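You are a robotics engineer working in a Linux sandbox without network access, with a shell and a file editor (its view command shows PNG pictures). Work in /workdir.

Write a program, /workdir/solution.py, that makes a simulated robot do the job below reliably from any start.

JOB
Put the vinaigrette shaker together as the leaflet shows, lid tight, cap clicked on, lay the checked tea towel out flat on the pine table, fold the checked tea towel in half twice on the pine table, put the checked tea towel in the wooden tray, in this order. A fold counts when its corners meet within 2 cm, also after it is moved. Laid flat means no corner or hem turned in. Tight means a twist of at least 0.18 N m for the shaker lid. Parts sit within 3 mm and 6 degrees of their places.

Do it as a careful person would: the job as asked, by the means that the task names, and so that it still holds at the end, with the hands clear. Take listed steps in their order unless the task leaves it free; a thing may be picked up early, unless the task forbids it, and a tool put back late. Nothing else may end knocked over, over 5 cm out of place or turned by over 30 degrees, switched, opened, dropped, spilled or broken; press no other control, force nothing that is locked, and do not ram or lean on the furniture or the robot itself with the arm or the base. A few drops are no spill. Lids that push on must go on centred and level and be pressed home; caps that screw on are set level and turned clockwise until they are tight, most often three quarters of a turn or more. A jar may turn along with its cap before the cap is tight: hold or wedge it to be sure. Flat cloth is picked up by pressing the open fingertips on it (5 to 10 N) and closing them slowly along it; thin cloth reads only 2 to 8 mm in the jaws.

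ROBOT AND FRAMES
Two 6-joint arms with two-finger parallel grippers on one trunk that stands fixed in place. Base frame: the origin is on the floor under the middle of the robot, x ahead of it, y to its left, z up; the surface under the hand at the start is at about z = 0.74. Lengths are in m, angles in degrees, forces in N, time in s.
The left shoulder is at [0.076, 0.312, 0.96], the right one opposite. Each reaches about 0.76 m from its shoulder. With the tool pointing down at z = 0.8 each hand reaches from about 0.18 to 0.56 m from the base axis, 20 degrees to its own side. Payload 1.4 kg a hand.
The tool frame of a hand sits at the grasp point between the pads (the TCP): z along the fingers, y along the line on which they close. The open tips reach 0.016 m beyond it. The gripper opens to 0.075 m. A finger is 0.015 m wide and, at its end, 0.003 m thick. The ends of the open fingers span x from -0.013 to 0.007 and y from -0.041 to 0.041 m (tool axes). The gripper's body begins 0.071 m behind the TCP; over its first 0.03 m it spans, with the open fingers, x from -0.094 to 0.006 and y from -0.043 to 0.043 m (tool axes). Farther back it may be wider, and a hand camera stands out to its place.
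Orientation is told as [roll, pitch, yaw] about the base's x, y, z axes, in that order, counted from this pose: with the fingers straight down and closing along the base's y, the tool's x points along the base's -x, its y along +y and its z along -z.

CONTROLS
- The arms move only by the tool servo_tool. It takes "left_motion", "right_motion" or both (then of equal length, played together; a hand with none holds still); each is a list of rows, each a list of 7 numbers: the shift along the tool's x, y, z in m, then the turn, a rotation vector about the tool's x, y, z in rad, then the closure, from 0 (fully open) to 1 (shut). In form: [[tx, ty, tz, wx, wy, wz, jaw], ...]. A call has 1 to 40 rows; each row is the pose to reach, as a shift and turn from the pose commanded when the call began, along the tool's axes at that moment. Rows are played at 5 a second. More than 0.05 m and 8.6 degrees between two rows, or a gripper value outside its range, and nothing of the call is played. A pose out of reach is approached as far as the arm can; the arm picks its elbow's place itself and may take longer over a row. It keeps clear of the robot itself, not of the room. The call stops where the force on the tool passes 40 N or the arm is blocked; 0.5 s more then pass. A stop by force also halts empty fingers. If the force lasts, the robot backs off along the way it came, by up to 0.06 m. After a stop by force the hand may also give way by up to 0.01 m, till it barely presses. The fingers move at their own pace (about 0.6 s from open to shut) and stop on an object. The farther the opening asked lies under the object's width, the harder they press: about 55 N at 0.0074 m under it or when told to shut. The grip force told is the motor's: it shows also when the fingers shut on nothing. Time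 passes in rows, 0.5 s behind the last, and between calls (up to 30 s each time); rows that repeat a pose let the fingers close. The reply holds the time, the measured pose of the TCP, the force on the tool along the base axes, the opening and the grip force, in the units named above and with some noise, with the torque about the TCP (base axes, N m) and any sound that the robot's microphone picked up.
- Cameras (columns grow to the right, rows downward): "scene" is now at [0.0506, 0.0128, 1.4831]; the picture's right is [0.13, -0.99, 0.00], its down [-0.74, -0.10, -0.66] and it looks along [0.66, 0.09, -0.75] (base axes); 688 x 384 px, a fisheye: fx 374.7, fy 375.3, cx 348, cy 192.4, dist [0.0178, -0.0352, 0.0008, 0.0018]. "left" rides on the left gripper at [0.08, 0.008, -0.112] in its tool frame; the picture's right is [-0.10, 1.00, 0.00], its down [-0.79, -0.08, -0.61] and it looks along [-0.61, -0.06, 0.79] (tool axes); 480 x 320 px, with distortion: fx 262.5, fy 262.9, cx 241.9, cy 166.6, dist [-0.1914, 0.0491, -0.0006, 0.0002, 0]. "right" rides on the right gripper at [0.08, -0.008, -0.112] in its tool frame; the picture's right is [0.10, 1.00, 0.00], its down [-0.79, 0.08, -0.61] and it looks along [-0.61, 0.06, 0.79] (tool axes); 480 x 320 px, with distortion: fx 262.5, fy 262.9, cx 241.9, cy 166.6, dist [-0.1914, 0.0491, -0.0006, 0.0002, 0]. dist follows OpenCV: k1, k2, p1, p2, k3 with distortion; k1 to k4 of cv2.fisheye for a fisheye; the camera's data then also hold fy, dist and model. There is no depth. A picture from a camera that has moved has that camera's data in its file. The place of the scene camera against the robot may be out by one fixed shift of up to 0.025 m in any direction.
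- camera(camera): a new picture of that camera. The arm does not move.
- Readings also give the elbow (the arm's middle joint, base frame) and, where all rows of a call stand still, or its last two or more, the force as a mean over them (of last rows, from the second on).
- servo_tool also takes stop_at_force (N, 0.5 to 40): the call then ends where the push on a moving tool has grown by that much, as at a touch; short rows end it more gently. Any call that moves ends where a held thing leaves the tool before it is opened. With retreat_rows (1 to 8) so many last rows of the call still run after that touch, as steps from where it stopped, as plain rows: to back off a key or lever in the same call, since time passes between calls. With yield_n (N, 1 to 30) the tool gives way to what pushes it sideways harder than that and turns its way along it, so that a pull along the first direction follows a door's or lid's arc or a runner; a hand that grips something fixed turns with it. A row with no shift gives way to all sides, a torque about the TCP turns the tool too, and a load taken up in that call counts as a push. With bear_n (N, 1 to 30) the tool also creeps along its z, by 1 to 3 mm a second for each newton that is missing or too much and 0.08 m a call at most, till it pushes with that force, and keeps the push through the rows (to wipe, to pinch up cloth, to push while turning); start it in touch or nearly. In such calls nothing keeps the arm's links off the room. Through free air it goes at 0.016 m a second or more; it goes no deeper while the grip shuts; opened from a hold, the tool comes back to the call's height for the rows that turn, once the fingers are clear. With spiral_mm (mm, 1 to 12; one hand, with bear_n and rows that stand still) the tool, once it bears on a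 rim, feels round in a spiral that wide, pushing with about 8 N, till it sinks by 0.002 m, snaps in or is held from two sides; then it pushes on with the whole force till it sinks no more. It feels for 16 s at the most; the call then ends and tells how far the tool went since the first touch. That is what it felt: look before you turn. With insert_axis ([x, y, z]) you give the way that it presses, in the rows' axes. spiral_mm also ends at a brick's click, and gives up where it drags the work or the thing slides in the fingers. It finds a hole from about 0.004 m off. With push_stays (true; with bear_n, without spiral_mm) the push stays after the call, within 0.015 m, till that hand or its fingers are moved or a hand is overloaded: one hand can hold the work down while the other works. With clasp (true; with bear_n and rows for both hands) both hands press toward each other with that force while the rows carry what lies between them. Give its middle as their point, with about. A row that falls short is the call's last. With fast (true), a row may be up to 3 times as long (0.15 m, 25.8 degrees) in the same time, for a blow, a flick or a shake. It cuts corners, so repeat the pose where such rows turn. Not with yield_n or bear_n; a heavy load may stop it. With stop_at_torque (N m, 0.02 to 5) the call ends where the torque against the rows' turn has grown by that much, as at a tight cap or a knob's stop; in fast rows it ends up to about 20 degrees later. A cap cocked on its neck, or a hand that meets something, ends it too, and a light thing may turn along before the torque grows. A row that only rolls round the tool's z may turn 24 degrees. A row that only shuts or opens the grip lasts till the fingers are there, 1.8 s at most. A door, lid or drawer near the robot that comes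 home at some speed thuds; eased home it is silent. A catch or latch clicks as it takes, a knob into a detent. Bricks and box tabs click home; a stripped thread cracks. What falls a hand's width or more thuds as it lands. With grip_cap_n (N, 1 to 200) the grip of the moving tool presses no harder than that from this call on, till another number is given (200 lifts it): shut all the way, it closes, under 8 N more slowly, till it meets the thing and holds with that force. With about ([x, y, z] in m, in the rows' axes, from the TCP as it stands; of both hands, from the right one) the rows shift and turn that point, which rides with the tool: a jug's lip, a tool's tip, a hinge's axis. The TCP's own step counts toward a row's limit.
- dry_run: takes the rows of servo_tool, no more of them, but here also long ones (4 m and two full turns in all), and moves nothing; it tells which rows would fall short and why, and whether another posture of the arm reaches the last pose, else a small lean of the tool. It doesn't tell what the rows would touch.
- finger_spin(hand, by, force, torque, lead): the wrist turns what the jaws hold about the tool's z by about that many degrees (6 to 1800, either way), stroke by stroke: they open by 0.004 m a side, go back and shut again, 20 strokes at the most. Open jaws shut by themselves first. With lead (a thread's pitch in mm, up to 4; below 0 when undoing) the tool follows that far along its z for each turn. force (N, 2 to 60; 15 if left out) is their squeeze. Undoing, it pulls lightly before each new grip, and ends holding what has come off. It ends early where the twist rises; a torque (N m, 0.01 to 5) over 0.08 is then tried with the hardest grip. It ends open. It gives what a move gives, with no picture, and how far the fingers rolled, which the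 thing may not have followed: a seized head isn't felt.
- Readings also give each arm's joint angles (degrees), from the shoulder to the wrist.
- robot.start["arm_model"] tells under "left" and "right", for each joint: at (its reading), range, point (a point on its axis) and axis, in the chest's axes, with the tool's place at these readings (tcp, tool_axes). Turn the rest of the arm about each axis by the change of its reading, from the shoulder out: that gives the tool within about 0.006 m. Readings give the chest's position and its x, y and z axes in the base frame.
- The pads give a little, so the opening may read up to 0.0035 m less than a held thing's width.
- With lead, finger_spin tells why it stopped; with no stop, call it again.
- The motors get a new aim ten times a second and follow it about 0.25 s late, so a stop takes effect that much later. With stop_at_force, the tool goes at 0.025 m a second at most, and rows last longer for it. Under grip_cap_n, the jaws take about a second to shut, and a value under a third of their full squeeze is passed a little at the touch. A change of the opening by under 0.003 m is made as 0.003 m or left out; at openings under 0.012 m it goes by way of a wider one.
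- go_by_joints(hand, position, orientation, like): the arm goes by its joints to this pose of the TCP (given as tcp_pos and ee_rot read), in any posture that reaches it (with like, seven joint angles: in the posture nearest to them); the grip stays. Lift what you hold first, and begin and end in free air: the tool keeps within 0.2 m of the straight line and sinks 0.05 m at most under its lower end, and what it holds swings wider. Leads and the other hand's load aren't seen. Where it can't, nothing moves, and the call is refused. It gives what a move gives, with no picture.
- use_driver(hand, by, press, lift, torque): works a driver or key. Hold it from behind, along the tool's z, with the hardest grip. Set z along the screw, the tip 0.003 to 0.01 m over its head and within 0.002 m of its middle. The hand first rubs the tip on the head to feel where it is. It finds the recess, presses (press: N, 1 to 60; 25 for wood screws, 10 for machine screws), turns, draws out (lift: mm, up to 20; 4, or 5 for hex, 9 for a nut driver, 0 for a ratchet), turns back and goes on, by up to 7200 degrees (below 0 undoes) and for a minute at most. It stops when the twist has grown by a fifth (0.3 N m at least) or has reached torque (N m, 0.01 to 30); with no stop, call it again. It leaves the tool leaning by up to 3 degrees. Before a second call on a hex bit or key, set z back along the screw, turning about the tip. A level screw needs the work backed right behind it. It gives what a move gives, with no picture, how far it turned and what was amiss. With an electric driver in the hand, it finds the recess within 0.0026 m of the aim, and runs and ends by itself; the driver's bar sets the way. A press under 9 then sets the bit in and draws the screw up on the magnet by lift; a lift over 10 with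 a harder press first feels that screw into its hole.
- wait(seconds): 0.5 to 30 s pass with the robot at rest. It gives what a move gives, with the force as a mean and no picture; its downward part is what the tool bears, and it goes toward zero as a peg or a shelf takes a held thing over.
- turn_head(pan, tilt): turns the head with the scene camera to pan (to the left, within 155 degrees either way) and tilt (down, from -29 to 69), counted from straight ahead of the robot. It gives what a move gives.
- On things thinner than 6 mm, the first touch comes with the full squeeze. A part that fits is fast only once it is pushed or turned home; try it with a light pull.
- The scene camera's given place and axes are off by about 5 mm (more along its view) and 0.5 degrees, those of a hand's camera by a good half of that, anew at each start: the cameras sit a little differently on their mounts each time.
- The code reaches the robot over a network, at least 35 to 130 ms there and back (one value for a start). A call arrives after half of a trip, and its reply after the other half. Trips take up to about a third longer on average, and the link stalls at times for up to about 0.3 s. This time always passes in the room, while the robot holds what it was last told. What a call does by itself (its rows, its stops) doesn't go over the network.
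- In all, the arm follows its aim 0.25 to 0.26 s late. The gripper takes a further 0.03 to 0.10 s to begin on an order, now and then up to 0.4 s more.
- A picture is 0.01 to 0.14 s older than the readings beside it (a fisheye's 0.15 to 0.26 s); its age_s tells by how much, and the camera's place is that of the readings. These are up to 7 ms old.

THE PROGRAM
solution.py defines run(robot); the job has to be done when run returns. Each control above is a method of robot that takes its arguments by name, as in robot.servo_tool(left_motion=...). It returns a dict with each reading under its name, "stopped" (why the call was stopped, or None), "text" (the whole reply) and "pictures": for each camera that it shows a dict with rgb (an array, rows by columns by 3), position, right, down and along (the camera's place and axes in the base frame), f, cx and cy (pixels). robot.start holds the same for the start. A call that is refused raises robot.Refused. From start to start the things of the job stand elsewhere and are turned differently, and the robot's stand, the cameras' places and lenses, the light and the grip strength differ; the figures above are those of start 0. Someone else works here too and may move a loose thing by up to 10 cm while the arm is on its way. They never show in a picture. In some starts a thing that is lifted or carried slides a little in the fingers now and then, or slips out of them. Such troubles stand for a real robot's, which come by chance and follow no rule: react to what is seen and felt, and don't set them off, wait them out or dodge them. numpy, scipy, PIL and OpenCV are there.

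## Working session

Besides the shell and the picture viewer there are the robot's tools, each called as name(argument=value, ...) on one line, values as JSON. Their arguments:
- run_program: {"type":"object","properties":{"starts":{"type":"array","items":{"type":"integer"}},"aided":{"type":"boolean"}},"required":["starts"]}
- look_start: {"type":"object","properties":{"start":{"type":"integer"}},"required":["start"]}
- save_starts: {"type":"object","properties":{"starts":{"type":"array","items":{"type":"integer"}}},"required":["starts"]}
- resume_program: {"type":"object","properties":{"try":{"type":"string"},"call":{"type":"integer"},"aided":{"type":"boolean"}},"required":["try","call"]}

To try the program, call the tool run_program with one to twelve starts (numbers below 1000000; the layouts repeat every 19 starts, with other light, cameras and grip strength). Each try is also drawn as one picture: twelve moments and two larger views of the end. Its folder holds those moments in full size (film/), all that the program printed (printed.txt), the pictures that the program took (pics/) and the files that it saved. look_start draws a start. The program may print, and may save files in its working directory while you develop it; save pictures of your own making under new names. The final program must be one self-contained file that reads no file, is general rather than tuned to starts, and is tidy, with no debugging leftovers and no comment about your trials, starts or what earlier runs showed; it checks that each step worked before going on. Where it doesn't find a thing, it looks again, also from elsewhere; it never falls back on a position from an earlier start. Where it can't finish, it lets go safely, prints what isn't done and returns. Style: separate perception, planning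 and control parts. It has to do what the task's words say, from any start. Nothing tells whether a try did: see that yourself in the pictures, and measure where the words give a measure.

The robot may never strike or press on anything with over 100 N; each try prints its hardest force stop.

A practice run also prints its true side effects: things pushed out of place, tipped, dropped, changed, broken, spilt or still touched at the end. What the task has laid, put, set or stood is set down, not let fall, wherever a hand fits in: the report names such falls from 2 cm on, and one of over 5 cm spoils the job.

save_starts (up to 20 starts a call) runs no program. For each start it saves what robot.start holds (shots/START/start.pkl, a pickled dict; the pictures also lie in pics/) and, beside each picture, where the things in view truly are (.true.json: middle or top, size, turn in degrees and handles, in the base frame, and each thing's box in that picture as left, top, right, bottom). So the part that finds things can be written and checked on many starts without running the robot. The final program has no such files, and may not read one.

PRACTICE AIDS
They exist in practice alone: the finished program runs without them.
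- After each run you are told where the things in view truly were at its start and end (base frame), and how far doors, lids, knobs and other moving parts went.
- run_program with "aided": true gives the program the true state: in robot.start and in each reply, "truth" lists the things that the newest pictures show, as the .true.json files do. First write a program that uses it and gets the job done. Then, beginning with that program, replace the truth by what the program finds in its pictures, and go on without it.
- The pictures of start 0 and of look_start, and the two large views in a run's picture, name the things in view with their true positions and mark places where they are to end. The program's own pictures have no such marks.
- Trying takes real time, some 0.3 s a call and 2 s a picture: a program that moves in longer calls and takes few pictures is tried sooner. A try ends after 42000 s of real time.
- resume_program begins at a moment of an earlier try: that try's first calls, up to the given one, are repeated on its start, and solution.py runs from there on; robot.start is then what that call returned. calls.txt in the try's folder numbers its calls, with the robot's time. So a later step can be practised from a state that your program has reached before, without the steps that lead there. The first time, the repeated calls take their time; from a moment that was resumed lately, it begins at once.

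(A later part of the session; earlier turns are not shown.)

```bash
cd /workdir/dev; cat src/64_stow.py src/70_run.py; cat z5.py
```

```text
class Slider(ClothHandler):
    """Slides flat things over the table."""

    def slide(self, start, goal, thickness=0.0):
        """Presses on a flat thing and slides it from one Slab to another."""
        arm, poses = plan_slide(self.rig.arms, start, goal, thickness, self.room)
        self.rig.follow({arm: [overhead(arm, poses[0]), poses[0].raised(0.025)]}, gap=0.008)
        self.press({arm: poses[0]}, 8)
        for first in (1, 3, 5):
            push = arm.load + UP * np.clip(0.6 * (arm.force[2] - 7), -3, 3)
            self.rig.follow({arm: [pose.raised(0.004) for pose in poses[first:first + 2]]}, pace=0.012, push={arm: push}, free=False)
            trace("slid", arm.force, mm(arm.pose.p - arm.target.p)); spy("sliding"); trace("sl", fold_truth(start.yaw + wrap(goal.yaw - start.yaw) * (first + 1) / 6))  #DBG
        self.rig.relax(arm)
        self.release(arm, gap=0.008)
        park(self.rig, arm)

    def move_board(self, goal, within):
        """Slides the board till it lies within so much of a Slab."""
        for last in (False, False, False, True):
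            board = find_board(self.rig.look())
            if board is None:
                raise Trouble("the board is not to be seen")
            self.layout.arrange(board, self.layout.tray)
            turn = wrap(goal.yaw - board.yaw, 180)
            trace("board", mm(board.centre - goal.centre), round(turn), level=0)  #DBG
            if norm(board.centre - goal.centre) < within and abs(turn) < 15:
                return
            if last:
                raise Trouble("the board does not slide into place")
            self.slide(board, replace(goal, yaw=board.yaw + turn), BOARD_HEIGHT)


class Stower(Slider):
    """Moves the folded towel into the tray without letting it hang. The sheet's axis runs from its corners to its crease."""

    ROOM, NEAREST, BITE, LIFT = 0.12, 0.295, 0.02, 0.05

    @staticmethod
    def scoop(sheet):
        """The pose from which a finger slides under the middle of the crease."""
        return scooping(sheet.at(sheet.size[0] / 2 - 0.01, 0) + heading(sheet.yaw + 25) * 0.025, sheet.yaw + 90, 0.04)

    def square_up(self, sheet):
        """Brings the towel to lie beside the tray, with its crease toward it. It is turned on a wide arc, so that it is never pushed."""
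        self.layout.follow_tray(self.rig.look())
        right, tray = self.rig.right, self.layout.tray
        for room in self.ROOM + np.arange(0, 0.06, 0.01):
            x, y, _ = tray.at(0, TRAY_SIZE[1] / 2 + room + sheet.half(0))
            place = Slab(vec(max(x, self.NEAREST), y), tray.yaw - 90, QUARTERED)
            if right.margin(self.scoop(place)) > 22:
                break
        for leeway in (1, 1, 1, 1.3, 1.6, 2):
            now, reached = Slab(sheet.at(0, 0)[:2], sheet.yaw, QUARTERED), right.margin(self.scoop(sheet)) > 7
            trace("square", mm(now.centre - place.centre), round(place.yaw - now.yaw), fold_truth(sheet.yaw))  #DBG
            if max(abs(place.yaw - now.yaw) / 9, norm(place.centre - now.centre) / 0.022) < leeway and reached:
                return sheet
            self.slide(now, replace(place, centre=vec(self.NEAREST, y)) if abs(place.yaw - now.yaw) > 55 else place)
            sheet = self.measure(0.25 * now.yaw + 0.75 * place.yaw)
        raise Trouble("the folded towel does not slide into place")

    def take_crease(self, sheet):
        """Slides a finger under the middle of the crease and shuts the hand. Tells whether it holds all four layers."""
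        right, way, start = self.rig.right, heading(sheet.yaw + 205), self.scoop(sheet)
        self.rig.travel(right, start.raised(0.04), hold=0)
        sag = self.press_on({right: start}, 0.04, 4.5, 0.005)[right]
        spy("edge", right)  #DBG
        for step, push in ((0, 0.8 * way - 2 * UP), (0.03, 1.5 * (way - UP))):
            self.rig.straight({right: right.pose.shifted(way * step)}, pace=0.005, least=2, push={right: push}, free=False, stop_at_force=15)
        spy("under", right); trace("under", mm((start.p - right.pose.p) @ heading(sheet.yaw) - 0.013), fold_truth(sheet.yaw), mm(C().mean(0)))  #DBG
        self.rig.straight({right: right.pose.raised(0.003)}, least=2, free=False)
        self.work_jaws({right: right.target.shifted(-right.target.R[:, 1] * 0.01)}, 0, rows=4)
        self.grips[right] = Grip(station_of(right), sheet.yaw + 180, sag)
        spy("shut", right); trace("shut", right.opening, fold_truth(sheet.yaw), level=0)  #DBG
        return right.opening > 0.002

    def leave_crease(self):
        right = self.rig.right
        self.grips.clear()
        self.work_jaws({right: right.target}, 0.022, rows=4)
        self.rig.straight({right: right.target.backed(0.035)}, pace=0.006, hold=0)
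        self.release(right, gap=0.022)
        park(self.rig, right)

    def draw_in(self):
        """Draws the towel low over the tray's wall."""
        right, tray, wall = self.rig.right, self.layout.tray, TRAY_SIZE[1] / 2
        way = [(wall + self.ROOM - 0.01, 0.028), (wall + 0.07, self.LIFT), (wall, self.LIFT), (0.05, self.LIFT), (0, 0.9 * self.LIFT),
               (self.BITE + 0.02 - wall, 0.03)]
        self.carry({right: [self.grips[right].station(tray.at(0.005, across, TABLE + height), tray.yaw + 90, heading(tray.yaw - 90) * 10)
                            for across, height in way]}, 0.01)

    def stow(self, sheet):
        for _ in range(3):
            sheet = self.square_up(sheet)
            mark(f"turned{ncall()}", self)  #DBG
            if self.take_crease(sheet):
                break
            self.leave_crease()
            sheet = Sheet(self.survey(), sheet.yaw)
        else:
            raise Trouble("the folded towel is not to be taken by its crease")
        self.draw_in()
        self.leave_crease()
        sheet = self.checked(self.layout.tray.yaw - 90, QUARTERED, "the folds have come apart on the way into the tray", 3)
        trace("in tray", mm(self.layout.tray.distance(sheet.cloth.contour).max()), level=0)  #DBG
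        if self.layout.tray.distance(sheet.cloth.contour).max() > 0.008:
            raise Untidy("the towel hangs over the tray's wall")
        self.check_corners(sheet, "the corners have parted on the way into the tray")


def repeated(rig, step, recover, tries):
    """Does a step, and after a setback recovers and begins it again."""
    while tries and rig.has_time(-700):
        try:
            return step()
        except SETBACKS as trouble:
            report(trouble)
            recover()
            tries -= 1
    raise GaveUp("a step keeps failing")


def towel_stages(rig, layout, parts):
    """Lays out, folds and stows the towel, all over again if a fold turns out untidy."""
    slider, aside = Slider(rig, layout, parts.values()), plan_clearing(layout, layout.board, parts[SHAKER])
    for attempt in itertools.count():
        yield STAGES[1]
        with contextlib.suppress(GaveUp):
            repeated(rig, lambda: slider.move_board(aside, 0.04 if attempt else 0.012), slider.free_hands, 1)
        sheet = Spreader(rig, layout, parts.values()).spread(anew=attempt > 0)
        first, second, stower = (kind(rig, layout, parts.values(), sheet.phase) for kind in (FirstFold, SecondFold, Stower))
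        set_layers()  #DBG
        trace("flat", round(rig.time), terse(mm(C()[:, 2] - TABLE), *sides()[1:8:2]), level=0)  #DBG
        with contextlib.suppress(*SETBACKS):
            yield STAGES[2]
            sheet = second.persist(second.fold, first.persist(first.fold, sheet, OPEN), HALVED)
            yield STAGES[3]
            stower.persist(stower.stow, sheet, QUARTERED)
            break


def stages(rig):
    """Does the job, and yields the name of each stage as it is begun."""
    yield STAGES[0]
    layout, views = repeated(rig, lambda: calibrate(rig), lambda: withdraw(rig), 3)
    shaker = ShakerJob(rig, layout, views)
    PARTS[0] = shaker.parts  #DBG
    for step in shaker.steps():
        checkpoint(step.__name__, rig, (layout, shaker.parts))  #DBG
        repeated(rig, step, shaker.free_hands, 12)
    withdraw(rig)
    rig.look(); trace("shaker", round(rig.time), truths("lid", "cap"), level=0); shaker.parts.setdefault(SHAKER, standing(SHAKER, vec(0.4, 0.6, TABLE)))  #DBG
    slider, home = Slider(rig, layout, shaker.parts.values()), layout.board
    yield from towel_stages(rig, layout, shaker.parts)
    yield STAGES[4]
    repeated(rig, lambda: slider.move_board(home, 0.02), slider.free_hands, 3)


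STAGES = ("put the shaker together", "lay the towel out flat", "fold the towel twice", "put the towel in the tray",
          "slide the board back to its place")


def run(robot):
    rig, stage = Rig(robot), STAGES[0]
    try:
        for stage in stages(rig):
            print(f"Next: {stage}.")
    except GaveUp as reason:
        print(f"Stopped, as {reason}. Not done: {'; '.join(STAGES[STAGES.index(stage):])}.")
    else:
        print("The job is done.")
    finally:
        withdraw(rig)
real_run=run; _repeated=repeated; _print=print; FAILED=[]
def print(s,*a):
    if str(s)[0] in '[r' or str(s).startswith(('Stopped','It may','The job')): _print(s,*a)
def repeated(rig,step,recover,tries):
    if tries<6: return _repeated(rig,step,recover,tries)
    try:
        if not FAILED: _repeated(rig,step,recover,6)
    except Exception: FAILED.append(1); trace('SHAKER FAILED',traceback.format_exc()[-250:],level=0); withdraw(rig)
def body(robot):
    global RNG
    RNG=np.random.default_rng(int(robot.start['pictures']['scene']['rgb'].sum())); real_run(robot)
Rig.PATIENCE=2450; _call=Rig.call; OVER=[]
def call(s,name,**a):
    if s.time>2600 and not OVER: OVER.append(1); raise GaveUp('time')
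    return _call(s,name,**a)
Rig.call=call
EXP={1:3,-1:7}
def manners(self,side):
    n=EXP[side]*(self.rig.time<1500); EXP[side]=0
    for k in range(n+5):
        self.trying=k<n-1
        yield Manner(pick(0,0.025),pick(-35,0,30),pick(-25,0,25),pick(0.5,3,6),pick(0.012,0.028,0.045),pick(0,0.05))
_content=Spreader.content
Spreader.manners=manners; Spreader.content=lambda s,t,side: not s.trying and _content(s,t,side)
```

```bash
cd /workdir/dev; sed -n 266,312p src/60_towel.py; timeout 300 python3 a11.py 140 | cut -c1-260
```

```text
    """

    AWAY, BACK = 1, -1
    INSET, PULL, TRAILING = 0.02, 3, 45
    DROP, GATHERED = USUAL_TOWEL[0] - 0.032, 0.046

    def __init__(self, rig, layout, parts):
        super().__init__(rig, layout, parts)
        self.place = plan_spread(layout)
        self.depths = 0.17, self.place.centre[0] + room_beyond(layout, self.place)

    @staticmethod
    def gap_for(corner, misses=0):
        return (0.042 if corner.sound else 0.052) + 0.01 * misses

    def corner_pose(self, arm, corner, facing, misses=0):
        """The pose astride a corner, as near to its tip as the hand can get; or None."""
        poses = (plan_pinch(self.rig.arms, arm, corner.tip + corner.inward * (self.INSET + 0.008 * misses + deeper),
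                            astride(corner, facing), self.room, self.gap_for(corner, misses)) for deeper in (0, 0.012, 0.025))
        return next(filter(None, poses), None)

    def take_corners(self, corners, facing, misses=0):
        """Pinches {arm: Corner}, after a close look at each. A hand that misses tries again, farther in."""
        poses = {arm: self.corner_pose(arm, corner, facing, misses) for arm, corner in corners.items()}
        if None in poses.values():
            raise Trouble("a corner of the towel is out of reach")
        self.hover(poses)
        for arm, corner in corners.items():
            cloth = self.glance(arm, corner.tip)
            seen = cloth.corner_near(corner, 0.025) or cloth.corner_toward(-corner.inward, corner.tip, 0.07)
            trace("corner", arm.name, round(corner.angle), corner.sound, seen and (round(seen.angle), mm(seen.tip - corner.tip), near_truth(seen.tip)))  #DBG
            if seen is None:
                raise Trouble("the towel is not where it was")
            corners = {**corners, arm: replace(corner, tip=seen.tip, inward=seen.inward if seen.angle < 110 else corner.inward)}
            poses[arm] = self.corner_pose(arm, corners[arm], facing, misses) or poses[arm]
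        gap = max(self.gap_for(corner, misses) for corner in corners.values())
        sags = self.press_on(poses, gap, 10 + misses)
        self.level([arm for arm in corners if corners[arm].sound or misses], gap)
        try:
            self.pinch({arm: bearing(corner.inward) for arm, corner in corners.items()}, sags)
        except Dropped:
            if misses == 2:
                raise
            missed = {arm: corner for arm, corner in corners.items() if arm.opening < self.EMPTY}
            self.release(*missed)
            self.take_corners(missed, facing, misses + 1)

230 <16> S<47> S1,0,-1,1,1,1,0,<95> aA6,4,6,<96>pp<98>FLAT<26> S<17> S<18> S<54> S S5,<93>pp<96>FLAT<49> S<29> S<42> S<43>
232 <17> S2,2,2,2,1,1000,2,<98>pp<99>FLAT<26> S<34> S S47,64,58,50,63,<78> bA28,28,42,28,28,<84> bB30,40,35,35,40,<94> bA14,<96>pp<98>pp<98> S31,40,
233 <16> S11,2,3,20,3,19,12,13,14,3,<94><99>pp<99>pp<97> aA12,10,13,<97><98><97>pp<98>pp<99> bB13,14,1000,9,10,<90> aA7,<91> S S S<27> S3,<75> S<33> S3,<96>pp<98>FLAT
235 <16> S2,1,2,1,2,3,3,<92> aA<34> S S91,80,97,94,72,58,97,97,<73> S2,<96>pp<98>FLAT<26> S<16> S<25> S<42> S2,<92> aA4,<94>pp<97>FLAT
237 <17> S2,20,30,2,1,2,2,<94> aA4,4,4,<91> aB2,<97>pp<99>FLAT<26> S<16> S<24> S S S<36> S S S<41> S S S<34> S27,27,26,25,21,<64> S6,5,5,6,5,<95>
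238 <16> S2,1,3,2,2,3,32,2,<92> aA4,5,4,<98>pp<98>FLAT
240 <16> S<54> S42,32,90,2,12,32,12,28,39,38,2,<80> aA12,10,10,<97>pp<99>FLAT<25> S S28,3,<92> aB1000,1000,1000,1000,7,<92> aA3,<91> aB5,8,1000,8,0,<95><95><95>pp<96>FLAT
242 <16> S27,26,17,14,32,14,33,15,14,14,9,11,<95>pp<99>pp<99> aA30,6,6,<98><99><99>pp<99>FLAT<26><15> S<58> S<52> S<50><50><50> S<54> S S S<45> S S S2,<86>
244 <17> S<38> S S2,2,3,<98>pp<98>FLAT
245 <18> S1,2,1,0,1,2,2,<97>pp<99>FLAT<27> S<49> aB2,<97>pp<98>FLAT
246 <16> S0,25,25,1,25,25,26,26,25,10,0,<88> aA<18> S S S<37> S3,<92> aB7,8,3,<91> aA4,2,1,<98>pp<99>FLAT<26> S<27> S S43,71,33,35,52,<73> bA46,80,43,36,38,<74>
248 <17> S1,1,1,0,0,1,1,<92> aA16,14,14,<98>pp<98>FLAT<26> S<29><15><15> S<46> S-1,<94>pp<95>FLAT<26> S<36> S32,29,31,29,27,<93>pp<94>
side -1 143 0.46
   lower 0.0: 0.41 16 (63) | 0.025: 0.50 13 (80) |
   flare -35.0: 0.44 15 (52) | 0.0: 0.54 16 (35) | 30.0: 0.43 12 (56) |
   lean -25.0: 0.60 12 (42) | 0.0: 0.36 18 (45) | 25.0: 0.45 13 (56) |
   pull 0.5: 0.43 16 (49) | 3.0: 0.41 15 (46) | 6.0: 0.54 12 (48) |
   pace 0.012: 0.41 16 (51) | 0.028: 0.34 19 (41) | 0.045: 0.61 9 (51) |
   run 0.0: 0.39 16 (89) | 0.05: 0.57 12 (54) |
   k 0.0: 0.59 | 1.0: 0.35 | 2.0: 0.42 | 3.0: 0.50 | 4.0: 0.50 | 5.0: 0.55 | 6.0: 0.55 | 7.0: 0.20 | 8.0: 0.00 | 9.0: 0.25 | 10.0: 0.67 | 11.0: 0.00 |
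   after ok 0.8222222222222222 45 after bad 0.17391304347826086
side 1 62 0.45
   lower 0.0: 0.47 27 (36) | 0.025: 0.42 25 (26) |
   flare -35.0: 0.39 31 (28) | 0.0: 0.33 29 (15) | 30.0: 0.63 17 (19) |
   lean -25.0: 0.33 30 (15) | 0.0: 0.56 18 (16) | 25.0: 0.45 29 (31) |
   pull 0.5: 0.50 27 (16) | 3.0: 0.39 27 (23) | 6.0: 0.48 25 (23) |
   pace 0.012: 0.27 31 (15) | 0.028: 0.43 24 (23) | 0.045: 0.58 25 (24) |
   run 0.0: 0.45 23 (33) | 0.05: 0.45 30 (29) |
   k 0.0: 0.55 | 1.0: 0.60 | 2.0: 0.57 | 3.0: 0.00 | 4.0: 0.00 | 5.0: 0.00 | 6.0: 0.00 | 7.0: 0.00 |
   after ok 1.0 15 after bad 0.07407407407407407
```

```bash
cd /workdir; ls runs | grep ^140; for d in runs/140_*; do echo == $d; grep -E "over|checked|corners|TROUBLE|\] flat |in tray|shaker|both\?|balance" $d/trace.txt | cut -c1-230; done
```

```text
140_start230
140_start232
140_start233
140_start235
140_start237
140_start238
140_start240
140_start242
140_start244
140_start245
140_start246
140_start248
== runs/140_start230
[161] located shaker 0.8351 [0.323 0.091 0.811] 0.0004106 err [-2.6 -1.1 -3.1] t0/0
[177] located shaker 0.8696 [0.323 0.092 0.811] 0.0003549 err [-1.5  0.3 -1.5] t0/0
[235] located shaker 0.9149 [0.336 0.503 0.811] 0.0003698 err [-1.2 -0.2  0.4] t0/0
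[279] shaker 553 lid[0.336, 0.504, 0.862]t0y-114 cap[0.336, 0.504, 0.878]t0y-24
[502] flat 1080 [13 1 8 1] [487 353 493 350] [606 599] 0.98 0.753
[516] balance left 5 0.0023
[527] balance right 0 0.0021
[541] checked 1161 [[363 361] [248 250]] 5 -5 near [3 -9] far [1 -6] z [14 1 1 1]
[576] both? 5 0.0025 [1, 15, 55, 64]
[594] over [10 13] [9 -4] [-6 10] drag [-10 8] [[-4 5] [14 9] [17 2]] z [1 5 18 29] max 33
[596] over [10 13] [7 -3] [-7 8] drag [-5 7] [[-5 5] [11 10] [15 3]] z [1 3 17 28] max 32
[605] checked 1282 [[197 195] [251 254]] 16 0 [[-6 6] [9 0] [11 -4]] z [1 5 9 9] max 20
[609] corners [[-6 2] [-12 8] [6 -4] [-5 5] [-12 13]] 24
[609] TROUBLE 1293 the corners of the second fold do not meet ['check_corners', 'judge']
[865] flat 1910 [12 4 10 1] [490 352 493 343] [610 594] 0.96 0.755
[876] balance left 2 0.0021
[890] balance right 0 0.0021
[904] checked 1997 [[364 364] [250 249]] 6 -5 near [14 -1] far [4 0] z [12 1 6 5]
[922] TROUBLE not both True
[928] checked 2048 [[367 369] [250 251]] 6 -5 near [16 -1] far [3 2] z [13 1 8 5]
[958] TROUBLE 2098 the arm fell short of its way ['take_end', 'take_corners', 'run_to_corners']
[970] checked 2117 [[367 144] [251 211]] 57 -9 near [20 -4] far [3 2] z [13 1 16 18]
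== runs/140_start232
[45] TROUBLE 105 stopped in row 7 (left hand): the held thing left  ['base', 'upright', 'pick']
[162] TROUBLE 344 stopped in row 15 (left hand): the held thing left ['bring', 'carry', 'travel']
[220] TROUBLE 470 stopped in row 6 (left hand): the held thing left  ['bring', 'carry', 'travel']
[280] located shaker 0.9113 [0.381 0.457 0.811] 0.0003263 err [ 1.4 -0.9 -3.3] t0/0
[296] located shaker 0.9242 [0.379 0.456 0.811] 0.0002223 err [ 0.4  0.4 -1.9] t0/0
[356] located shaker 0.9321 [0.378 0.45  0.81 ] 0.0001128 err [ 1.  -1.2 -0.2] t0/0
[398] shaker 822 lid[0.377, 0.451, 0.862]t0y125 cap[0.377, 0.451, 0.878]t0y115
[449] TROUBLE 906 the board does not slide into place ['move_board']
[575] flat 1207 [9 1 1 14] [486 354 492 353] [606 601] 0.99 0.754
[588] balance left -5 0.0022
[599] balance right 4 0.0022
[613] checked 1292 [[362 362] [249 248]] 5 -7 near [-3 2] far [-7 1] z [16 1 6 11]
[648] both? -6 0.0029 [1, 16, 69, 73]
[667] over [10 13] [20 -2] [-1 2] drag [-22 4] [[-9 -8] [22 -13] [21 -9]] z [1 1 27 34] max 45
[669] over [10 13] [2 -2] [-2 2] drag [-3 4] [[-10 -7] [4 -12] [3 -8]] z [1 2 28 34] max 35
[678] checked 1412 [[175 188] [254 263]] 15 -4 [[-10 -8] [1 -20] [2 -12]] z [1 2 9 19] max 22
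[682] corners [[-3 -19] [-16 -5] [-4 -14] [-11 -5] [-13 -3]] 19
[731] checked 1515 [[178 183] [255 264]] 17 -94 [[-4 -6] [7 -22] [12 -16]] z [6 6 14 22] max 26
[731] in tray 6
[735] corners [[11 -26] [0 -9] [18 -21]] 21
[735] TROUBLE 1527 the corners have parted on the way into the tray ['check_corners', 'judge']
== runs/140_start233
[184] located shaker 0.7134 [0.391 0.121 0.811] 0.0003904 err [ 0.9 -3.3 -3.1] t0/0
[200] located shaker 0.8085 [0.39  0.122 0.811] 0.0003903 err [-0.1 -0.6 -1.4] t0/0
[259] located shaker 0.8694 [0.336 0.504 0.811] 0.0003995 err [-0.6 -0.7  0.5] t0/0
[265] TROUBLE 531 the cap is no longer where it was ['bring', 'pick', 'grasp']
[272] located shaker 0.8918 [0.336 0.504 0.811] 0.0004033 err [-0.7 -0.7  0.4] t0/0
[332] shaker 658 lid[0.337, 0.505, 0.862]t0y118 cap[0.337, 0.505, 0.878]t0y32
[586] TROUBLE 1339 a pose is out of the left arm's reach ['lay_out', 'smooth_out', 'work_jaws']
[1024] flat 2363 [2 2 7 1] [487 352 495 355] [610 600] 0.98 0.751
[1036] balance left 3 0.0022
[1051] balance right 0 0.0019
[1065] checked 2455 [[363 368] [248 250]] 6 -6 near [-11 1] far [-13 -5] z [8 6 3 4]
[1098] both? -3 0.0026 [6, 7, 67, 70]
[1119] over [10 13] [16 1] [-19 10] drag [-17 5] [[-17 5] [25 4] [14 5]] z [1 7 31 33] max 48
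[1121] over [10 13] [1 3] [-18 10] drag [-2 3] [[-17 5] [11 6] [1 7]] z [1 7 32 34] max 38
[1130] checked 2577 [[186 194] [252 252]] 9 -4 [[-17 3] [7 -4] [-7 5]] z [1 8 9 9] max 25
[1134] corners [[-21 2] [-22 4] [-9 2] [-1 0] [-21 8]] 21
== runs/140_start235
[129] located shaker 0.6831 [0.325 0.073 0.811] 0.0003005 err [ 0.9 -2.5 -3.2] t0/0
[145] located shaker 0.766 [0.324 0.075 0.811] 0.0004047 err [ 0.1 -0.4 -1.4] t0/0
[204] located shaker 0.9122 [0.376 0.449 0.811] 0.0002945 err [-1.7 -0.1  0.3] t0/0
[243] shaker 489 lid[0.379, 0.449, 0.862]t0y93 cap[0.379, 0.449, 0.878]t0y56
[386] TROUBLE 826 the towel does not come taut between the hands ['lay_out', 'stretch']
[602] flat 1380 [4 14 3 1] [490 351 498 355] [605 610] 0.98 0.754
[615] balance left -3 0.0022
[631] balance right -6 0.0022
[645] checked 1473 [[362 358] [247 248]] 5 -7 near [-6 0] far [-2 -10] z [5 1 1 8]
[679] both? 6 0.0029 [1, 5, 55, 62]
[699] over [10 13] [9 -6] [-9 12] drag [-6 10] [[-8 7] [18 -1] [20 15]] z [2 7 16 33] max 40
[701] over [10 13] [6 -4] [-9 11] drag [-5 8] [[-9 7] [15 0] [13 15]] z [1 5 15 30] max 35
[710] checked 1604 [[178 193] [248 242]] 21 -3 [[-8 7] [8 2] [3 5]] z [1 6 3 13] max 17
[714] corners [[-2 2] [-11 10] [5 2] [-1 3] [-10 14]] 19
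[766] checked 1721 [[193 194] [251 247]] 8 -103 [[-6 5] [10 -1] [10 -1]] z [6 11 8 18] max 19
[766] in tray -3
[770] corners [[4 -3] [-3 3] [22 -9]] 29
[770] TROUBLE 1733 the corners have parted on the way into the tray ['check_corners', 'judge']
[1073] flat 2424 [6 12 5 1] [487 350 495 343] [610 592] 0.97 0.753
[1086] balance left -6 0.0022
[1099] balance right 0 0.0022
[1113] checked 2515 [[360 365] [248 248]] 9 -6 near [-9 -2] far [-13 -1] z [16 1 4 7]
[1152] both? 5 0.0029 [1, 16, 59, 64]
== runs/140_start237
[107] TROUBLE 227 the bottle with the strainer is no longer where it ['bring', 'carry']
[165] located shaker 0.8215 [0.425 0.202 0.811] 0.0004185 err [ 0.2 -0.6 -3.2] t0/0
[181] located shaker 0.8797 [0.424 0.204 0.811] 0.0003476 err [-0.   0.6 -1.6] t0/0
[237] located shaker 0.8626 [0.304 0.542 0.811] 0.0004642 err [-3.7 -1.8  0.6] t0/0
[278] shaker 563 lid[0.308, 0.545, 0.862]t0y-122 cap[0.308, 0.545, 0.878]t0y61
[327] TROUBLE 638 the board does not slide into place ['move_board']
[535] flat 1166 [5 1 15 1] [494 344 492 354] [607 601] 0.99 0.755
[548] balance left 1 0.0022
[562] balance right 0 0.002
[576] checked 1259 [[362 361] [248 250]] 5 -5 near [-4 -2] far [-4 -17] z [9 6 1 3]
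[608] both? 6 0.0029 [4, 10, 48, 57]
[629] over [10 13] [7 1] [-15 10] drag [-4 1] [[-14 8] [13 3] [8 4]] z [1 1 13 26] max 33
[631] over [10 13] [5 3] [-18 11] drag [0 0] [[-15 9] [12 4] [6 5]] z [1 1 12 25] max 32
[640] checked 1387 [[217 200] [251 245]] 14 -6 [[-14 8] [12 2] [4 -1]] z [1 1 3 12] max 26
[640] TROUBLE 1387 the second fold is askew ['checked', 'judge']
== runs/140_start238
[139] TROUBLE 285 the lid catches on the rim ['slip_on']
[197] located shaker 0.7891 [0.435 0.119 0.811] 0.0003647 err [ 0.4  0.5 -3.2] t0/0
[214] located shaker 0.8355 [0.437 0.121 0.811] 0.0003672 err [ 0.6  2.9 -1.4] t0/0
[273] located shaker 0.9018 [0.377 0.454 0.811] 0.0003718 err [-0.7  0.8  0.5] t0/0
[314] shaker 625 lid[0.378, 0.453, 0.862]t0y163 cap[0.378, 0.453, 0.878]t0y47
[524] flat 1167 [8 10 12 1] [487 352 495 349] [608 599] 0.98 0.752
[535] balance left -1 0.0021
[548] balance right 2 0.0021
[562] checked 1253 [[360 358] [248 247]] 5 -6 near [4 -1] far [-2 -8] z [8 1 1 2]
[595] both? 4 0.003 [1, 8, 61, 71]
[615] over [10 13] [7 4] [-1 1] drag [-10 0] [[-5 5] [12 7] [17 2]] z [1 16 27 34] max 37
[617] over [10 13] [4 -1] [-9 11] drag [-6 4] [[-8 5] [5 6] [10 1]] z [1 10 26 34] max 34
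[626] checked 1375 [[186 183] [250 252]] 8 0 [[-9 5] [-2 1] [4 -4]] z [1 9 8 8] max 16
[630] corners [[-1 -4] [-14 5] [-3 -2] [-3 2] [-12 12]] 20
[664] checked 1460 [[192 183] [254 250]] 9 -92 [[-2 3] [-1 1] [6 -5]] z [6 13 13 12] max 11
[664] in tray 8
[668] corners [[15 -5] [6 3] [14 -4]] 12
== runs/140_start240
[44] TROUBLE 104 stopped in row 7 (left hand): the held thing left  ['base', 'upright', 'pick']
[187] located shaker 0.7254 [0.383 0.457 0.811] 0.0004118 err [ 2.3 -0.6 -3. ] t0/0
[203] located shaker 0.8315 [0.383 0.457 0.811] 0.0004476 err [ 0.6 -0.1 -1.2] t0/0
[263] located shaker 0.8952 [0.375 0.451 0.811] 0.0003837 err [ 2.3 -0.8  0.6] t0/0
[276] TROUBLE 577 stopped in row 10 (left hand): the held thing left ['bring', 'carry', 'travel']
[288] located shaker 0.9 [0.375 0.451 0.811] 0.0003705 err [ 2.1 -0.6  0.5] t0/0
[334] TROUBLE 704 stopped in row 6 (left hand): the held thing left  ['bring', 'upright', 'put']
[346] located shaker 0.9061 [0.375 0.451 0.811] 0.0003619 err [ 2.2 -0.6  0.5] t0/0
[397] shaker 826 lid[0.373, 0.452, 0.862]t0y-95 cap[0.373, 0.452, 0.878]t0y-109
[656] flat 1444 [2 9 1 1] [490 348 494 352] [612 596] 0.99 0.75
[666] balance left -1 0.0022
[680] balance right 0 0.002
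[694] checked 1534 [[366 366] [249 250]] 10 -4 near [-12 -7] far [-15 -12] z [1 6 1 7]
[730] both? -3 0.0028 [1, 6, 57, 66]
[743] TROUBLE 1612 the left hand has no hold on the towel ['take_end', 'pinch_crease', 'pinch']
[753] checked 1635 [[368 369] [249 246]] 11 -6 near [-12 -5] far [-17 -12] z [1 6 1 4]
[789] both? 2 0.003 [1, 6, 56, 65]
[815] TROUBLE 1765 the towel's far end does not lie down flat ['double_over', 'lay_lower_half']
[1089] flat 2439 [1 9 1 1] [489 353 495 324] [593 601] 0.96 0.756
[1102] balance left 3 0.0022
[1112] balance right 3 0.002
[1126] checked 2520 [[366 351] [248 250]] 12 -3 near [-7 -8] far [15 -6] z [9 8 2 5]
[1160] both? -7 0.0024 [7, 9, 61, 68]
[1172] TROUBLE 2591 the left hand has no hold on the towel ['take_end', 'pinch_crease', 'pinch']
== runs/140_start242
[45] TROUBLE 106 stopped in row 7 (left hand): the held thing left  ['base', 'pick', 'straight']
[168] located shaker 0.8073 [0.39  0.4   0.812] 0.0003891 err [ 0.4  1.6 -3. ] t0/0
[184] located shaker 0.8782 [0.388 0.4   0.811] 0.000428 err [-1.1  3.5 -1.3] t0/0
[191] TROUBLE 418 stopped in row 7 (left hand): the held thing left  ['straight', 'follow', 'play']
[206] find shaker 0.7712 0.858 [0.387 0.393 0.811] 2.397e-05
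[210] located shaker 0.9081 [0.389 0.399 0.811] 0.0003886 err [-0.4  1.8 -1.3] t0/0
[226] located shaker 0.9305 [0.383 0.4   0.811] 0.0003291 err [-0.8  3.1  0.4] t0/0
[260] located shaker 0.9085 [0.385 0.402 0.811] 0.0003469 err [-0.   1.3  0.5] t0/0
[301] shaker 651 lid[0.384, 0.402, 0.862]t0y70 cap[0.384, 0.402, 0.878]t0y47
[585] flat 1389 [1 12 4 2] [493 353 493 354] [607 607] 0.99 0.752
[599] balance left 1 0.0021
[612] balance right 5 0.0021
[626] checked 1488 [[361 363] [247 250]] 6 -6 near [-4 -9] far [-8 -10] z [4 1 13 14]
[664] both? -2 0.0024 [1, 4, 52, 58]
[684] over [10 13] [10 -8] [-9 7] drag [-5 4] [[-8 3] [21 7] [12 5]] z [4 6 16 22] max 31
[686] over [10 13] [7 -7] [-9 5] drag [-3 4] [[-7 4] [19 8] [10 6]] z [3 4 15 20] max 29
[695] checked 1620 [[208 199] [250 252]] 12 2 [[-8 4] [13 4] [8 4]] z [3 5 5 6] max 21
[695] TROUBLE 1620 the second fold is askew ['checked', 'judge']
[715] TROUBLE 1672 the right hand has no hold on the towel ['trail', 'carry', 'check_grips']
[882] TROUBLE 2073 the right hand has no hold on the towel ['take_corners', 'take_corners', 'take_corners']
[927] TROUBLE 2162 the right hand has no hold on the towel ['take_corners', 'take_corners', 'take_corners']
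== runs/140_start244
[44] TROUBLE 105 stopped in row 7 (left hand): the held thing left  ['base', 'pick', 'straight']
[178] located shaker 0.7483 [ 0.276 -0.016  0.811] 0.0004675 err [ 1.  -0.9 -3. ] t0/0
[194] located shaker 0.8143 [ 0.278 -0.015  0.811] 0.000451 err [ 1.   0.1 -1.3] t0/0
[253] located shaker 0.9376 [0.406 0.35  0.81 ] 0.0001739 err [ 0.3  1.  -0.1] t0/0
[294] shaker 585 lid[0.406, 0.349, 0.862]t0y-75 cap[0.406, 0.349, 0.878]t0y-143
[343] TROUBLE 668 the board does not slide into place ['move_board']
[499] flat 1038 [14 1 1 1] [495 356 482 356] [606 603] 0.98 0.755
[512] balance left -3 0.0021
[527] balance right 0 0.0021
[541] checked 1128 [[361 360] [247 250]] 7 -6 near [6 0] far [0 1] z [3 1 1 4]
[578] both? 6 0.0024 [1, 3, 59, 64]
[599] over [10 13] [3 1] [-1 2] drag [-7 3] [[-11 0] [2 4] [4 7]] z [1 4 26 30] max 31
[608] checked 1254 [[201 194] [255 259]] 13 -5 [[-12 0] [-3 -3] [3 -2]] z [1 3 3 6] max 16
[612] corners [[-13 2] [-15 4] [1 1] [-12 3] [-13 4]] 16
[663] checked 1362 [[196 185] [257 256]] 16 -86 [[-8 -1] [-3 -6] [4 -3]] z [6 7 7 12] max 13
[663] in tray 2
[667] corners [[-1 -7] [-6 -2] [7 -3]] 13
== runs/140_start245
[136] TROUBLE 299 stopped in row 6 (left hand): the held thing left  ['bring', 'carry', 'travel']
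[203] located shaker 0.741 [0.381 0.444 0.811] 0.0003633 err [-1.   0.7 -3. ] t0/0
[219] located shaker 0.8252 [0.379 0.443 0.811] 0.0003606 err [-2.7  0.3 -1.1] t0/0
[276] located shaker 0.8841 [0.377 0.452 0.811] 0.0004181 err [-2.   0.1  0.7] t0/0
[320] shaker 665 lid[0.379, 0.453, 0.862]t0y-142 cap[0.379, 0.453, 0.878]t0y-144
[475] flat 1039 [1 3 1 1] [497 355 496 354] [614 606] 0.99 0.752
[487] balance left 1 0.0021
[497] balance right 1 0.0021
[511] checked 1118 [[366 360] [250 248]] 5 0 near [-1 1] far [-3 -2] z [2 1 2 4]
[544] both? 5 0.0025 [1, 2, 55, 64]
[566] over [10 13] [8 2] [-8 8] drag [-9 2] [[-8 4] [8 15] [9 9]] z [1 6 16 25] max 27
[568] over [10 13] [3 3] [-9 9] drag [-3 0] [[-8 4] [4 15] [5 10]] z [1 5 15 25] max 26
[577] checked 1242 [[203 194] [251 250]] 8 -3 [[-9 4] [3 9] [2 5]] z [1 4 13 16] max 16
[581] corners [[-12 4] [-12 4] [0 5] [-1 1] [-10 9]] 13
[669] TROUBLE 1418 the folded towel does not slide into place ['square_up']
[674] checked 1425 [[198 199] [249 252]] 9 -70 [[-8 3] [3 8] [4 4]] z [1 4 12 14] max 16
[796] flat 1710 [11 1 4 8] [493 352 497 352] [609 606] 0.98 0.753
[808] balance left 1 0.0021
[823] balance right 8 0.0021
[844] balance right 0 0.0021
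[858] checked 1839 [[362 364] [248 250]] 6 -7 near [-3 6] far [-9 0] z [12 1 1 14]
[891] both? -2 0.0025 [1, 12, 67, 69]
[911] over [10 13] [19 3] [-1 1] drag [-20 1] [[-13 1] [18 6] [15 6]] z [1 6 29 32] max 39
[913] over [10 13] [0 4] [-2 2] drag [-1 0] [[-13 0] [2 7] [-1 7]] z [1 7 30 32] max 32
[922] checked 1967 [[184 187] [251 253]] 9 -4 [[-13 -1] [-3 1] [-4 6]] z [1 4 6 19] max 19
[926] corners [[-15 -2] [-17 -1] [-11 1] [-12 3] [-14 5]] 7
[976] checked 2076 [[187 196] [255 256]] 19 -78 [[-4 -6] [15 -12] [19 -15]] z [6 12 10 22] max 29
[976] in tray -1
[980] corners [[3 -7] [1 -6] [-8 -20]] 16
== runs/140_start246
[131] located shaker 0.7061 [0.376 0.022 0.811] 0.0004104 err [ 0.9  0.6 -3.1] t0/0
[147] located shaker 0.7726 [0.377 0.023 0.811] 0.0004141 err [ 1.3  1.6 -1.4] t0/0
[211] located shaker 0.9382 [0.406 0.35  0.811] 0.0001694 err [1.2 0.9 0.2] t0/0
[253] shaker 512 lid[0.405, 0.349, 0.862]t0y76 cap[0.405, 0.349, 0.878]t0y175
[432] TROUBLE 1006 the left hand has no hold on the towel ['lay_out', 'stretch', 'abreast']
[672] flat 1592 [1 5 4 1] [495 356 494 352] [611 606] 0.99 0.749
[685] balance left -1 0.0022
[700] balance right -2 0.0022
[714] checked 1695 [[362 358] [248 249]] 5 -7 near [-5 2] far [9 -14] z [12 11 5 10]
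[748] both? 23 0.0028 [11, 11, 43, 45]
[773] over [10 13] [-2 6] [-1 1] drag [-4 -6] [[0 14] [12 20] [7 23]] z [2 1 13 14] max 27
[782] checked 1833 [[196 206] [249 247]] 22 -9 [[-1 14] [6 23] [0 25]] z [2 1 14 15] max 28
[786] corners [[-4 -1] [-5 0] [-4 0] [-5 3] [-6 5]] 6
[843] TROUBLE 1958 a pose is out of the right arm's reach ['leave_crease', 'straight', 'follow']
[848] checked 1967 [[200 223] [254 238]] 27 -79 [[-11 9] [11 11] [21 0]] z [7 6 16 20] max 37
== runs/140_start248
[110] TROUBLE 220 the lid is no longer where it was ['bring', 'pick', 'grasp']
[169] located shaker 0.7891 [0.356 0.12  0.811] 0.0003287 err [ 0.4 -1.6 -3.3] t0/0
[185] located shaker 0.8375 [0.356 0.122 0.811] 0.000317 err [-0.9  1.2 -1.5] t0/0
[244] located shaker 0.8883 [0.378 0.453 0.811] 0.000331 err [ 0.6 -1.8  0.4] t0/0
[287] shaker 560 lid[0.377, 0.455, 0.862]t0y141 cap[0.377, 0.455, 0.878]t0y107
[470] flat 996 [3 13 5 5] [496 354 495 356] [609 610] 0.98 0.753
[483] balance left 0 0.0021
[498] balance right 0 0.0021
[512] checked 1093 [[362 362] [250 249]] 3 -4 near [-50 -43] far [-6 -7] z [9 1 2 1]
[548] both? -4 0.002 [1, 8, 42, 57]
[568] over [10 13] [24 -9] [-1 1] drag [-30 7] [[-18 -3] [64 12] [15 3]] z [1 4 6 13] max 83
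[570] over [10 13] [19 -9] [-3 2] drag [-25 6] [[-18 -2] [60 11] [11 2]] z [1 4 5 14] max 79
[577] over [23 8] [25 -8] [-2 2] drag [-32 6] [[-14 -9] [68 7] [20 -3]] z [1 4 4 14] max 84
[579] over [23 8] [23 -9] [-1 1] drag [-27 6] [[-14 -9] [65 7] [17 -3]] z [1 4 4 14] max 81
[586] over [39 2] [19 -5] [-1 1] drag [-27 3] [[-15 -5] [61 13] [12 2]] z [1 3 3 14] max 78
[588] over [39 2] [13 -4] [-2 2] drag [-19 3] [[-15 -6] [56 14] [7 3]] z [1 3 3 14] max 74
[597] checked 1274 [[182 200] [249 242]] 16 -5 [[-14 -8] [52 21] [4 4]] z [1 3 3 12] max 73
[601] corners [[-19 -6] [-20 -5] [4 1] [-15 -4] [-18 -2]] 25
[601] TROUBLE 1284 the corners of the second fold do not meet ['check_corners', 'judge']
[682] TROUBLE 1464 the right hand has no hold on the towel ['trail', 'carry', 'check_grips']
[726] TROUBLE 1538 the right hand has no hold on the towel ['take_corners', 'take_corners', 'take_corners']
[889] flat 1908 [3 22 5 1] [480 337 485 350] [613 570] 0.95 0.762
[900] balance left -2 0.0021
[915] balance right -1 0.0021
[929] checked 1997 [[363 372] [245 251]] 8 -7 near [-42 -38] far [-23 8] z [23 4 2 12]
[968] both? -3 0.0025 [4, 23, 53, 68]
[979] TROUBLE 2074 the left hand has no hold on the towel ['take_end', 'pinch_crease', 'pinch']
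[991] checked 2107 [[264 130] [210 131]] 83 11 near [-23 27] far [24 -6] z [1 5 32 38]
```

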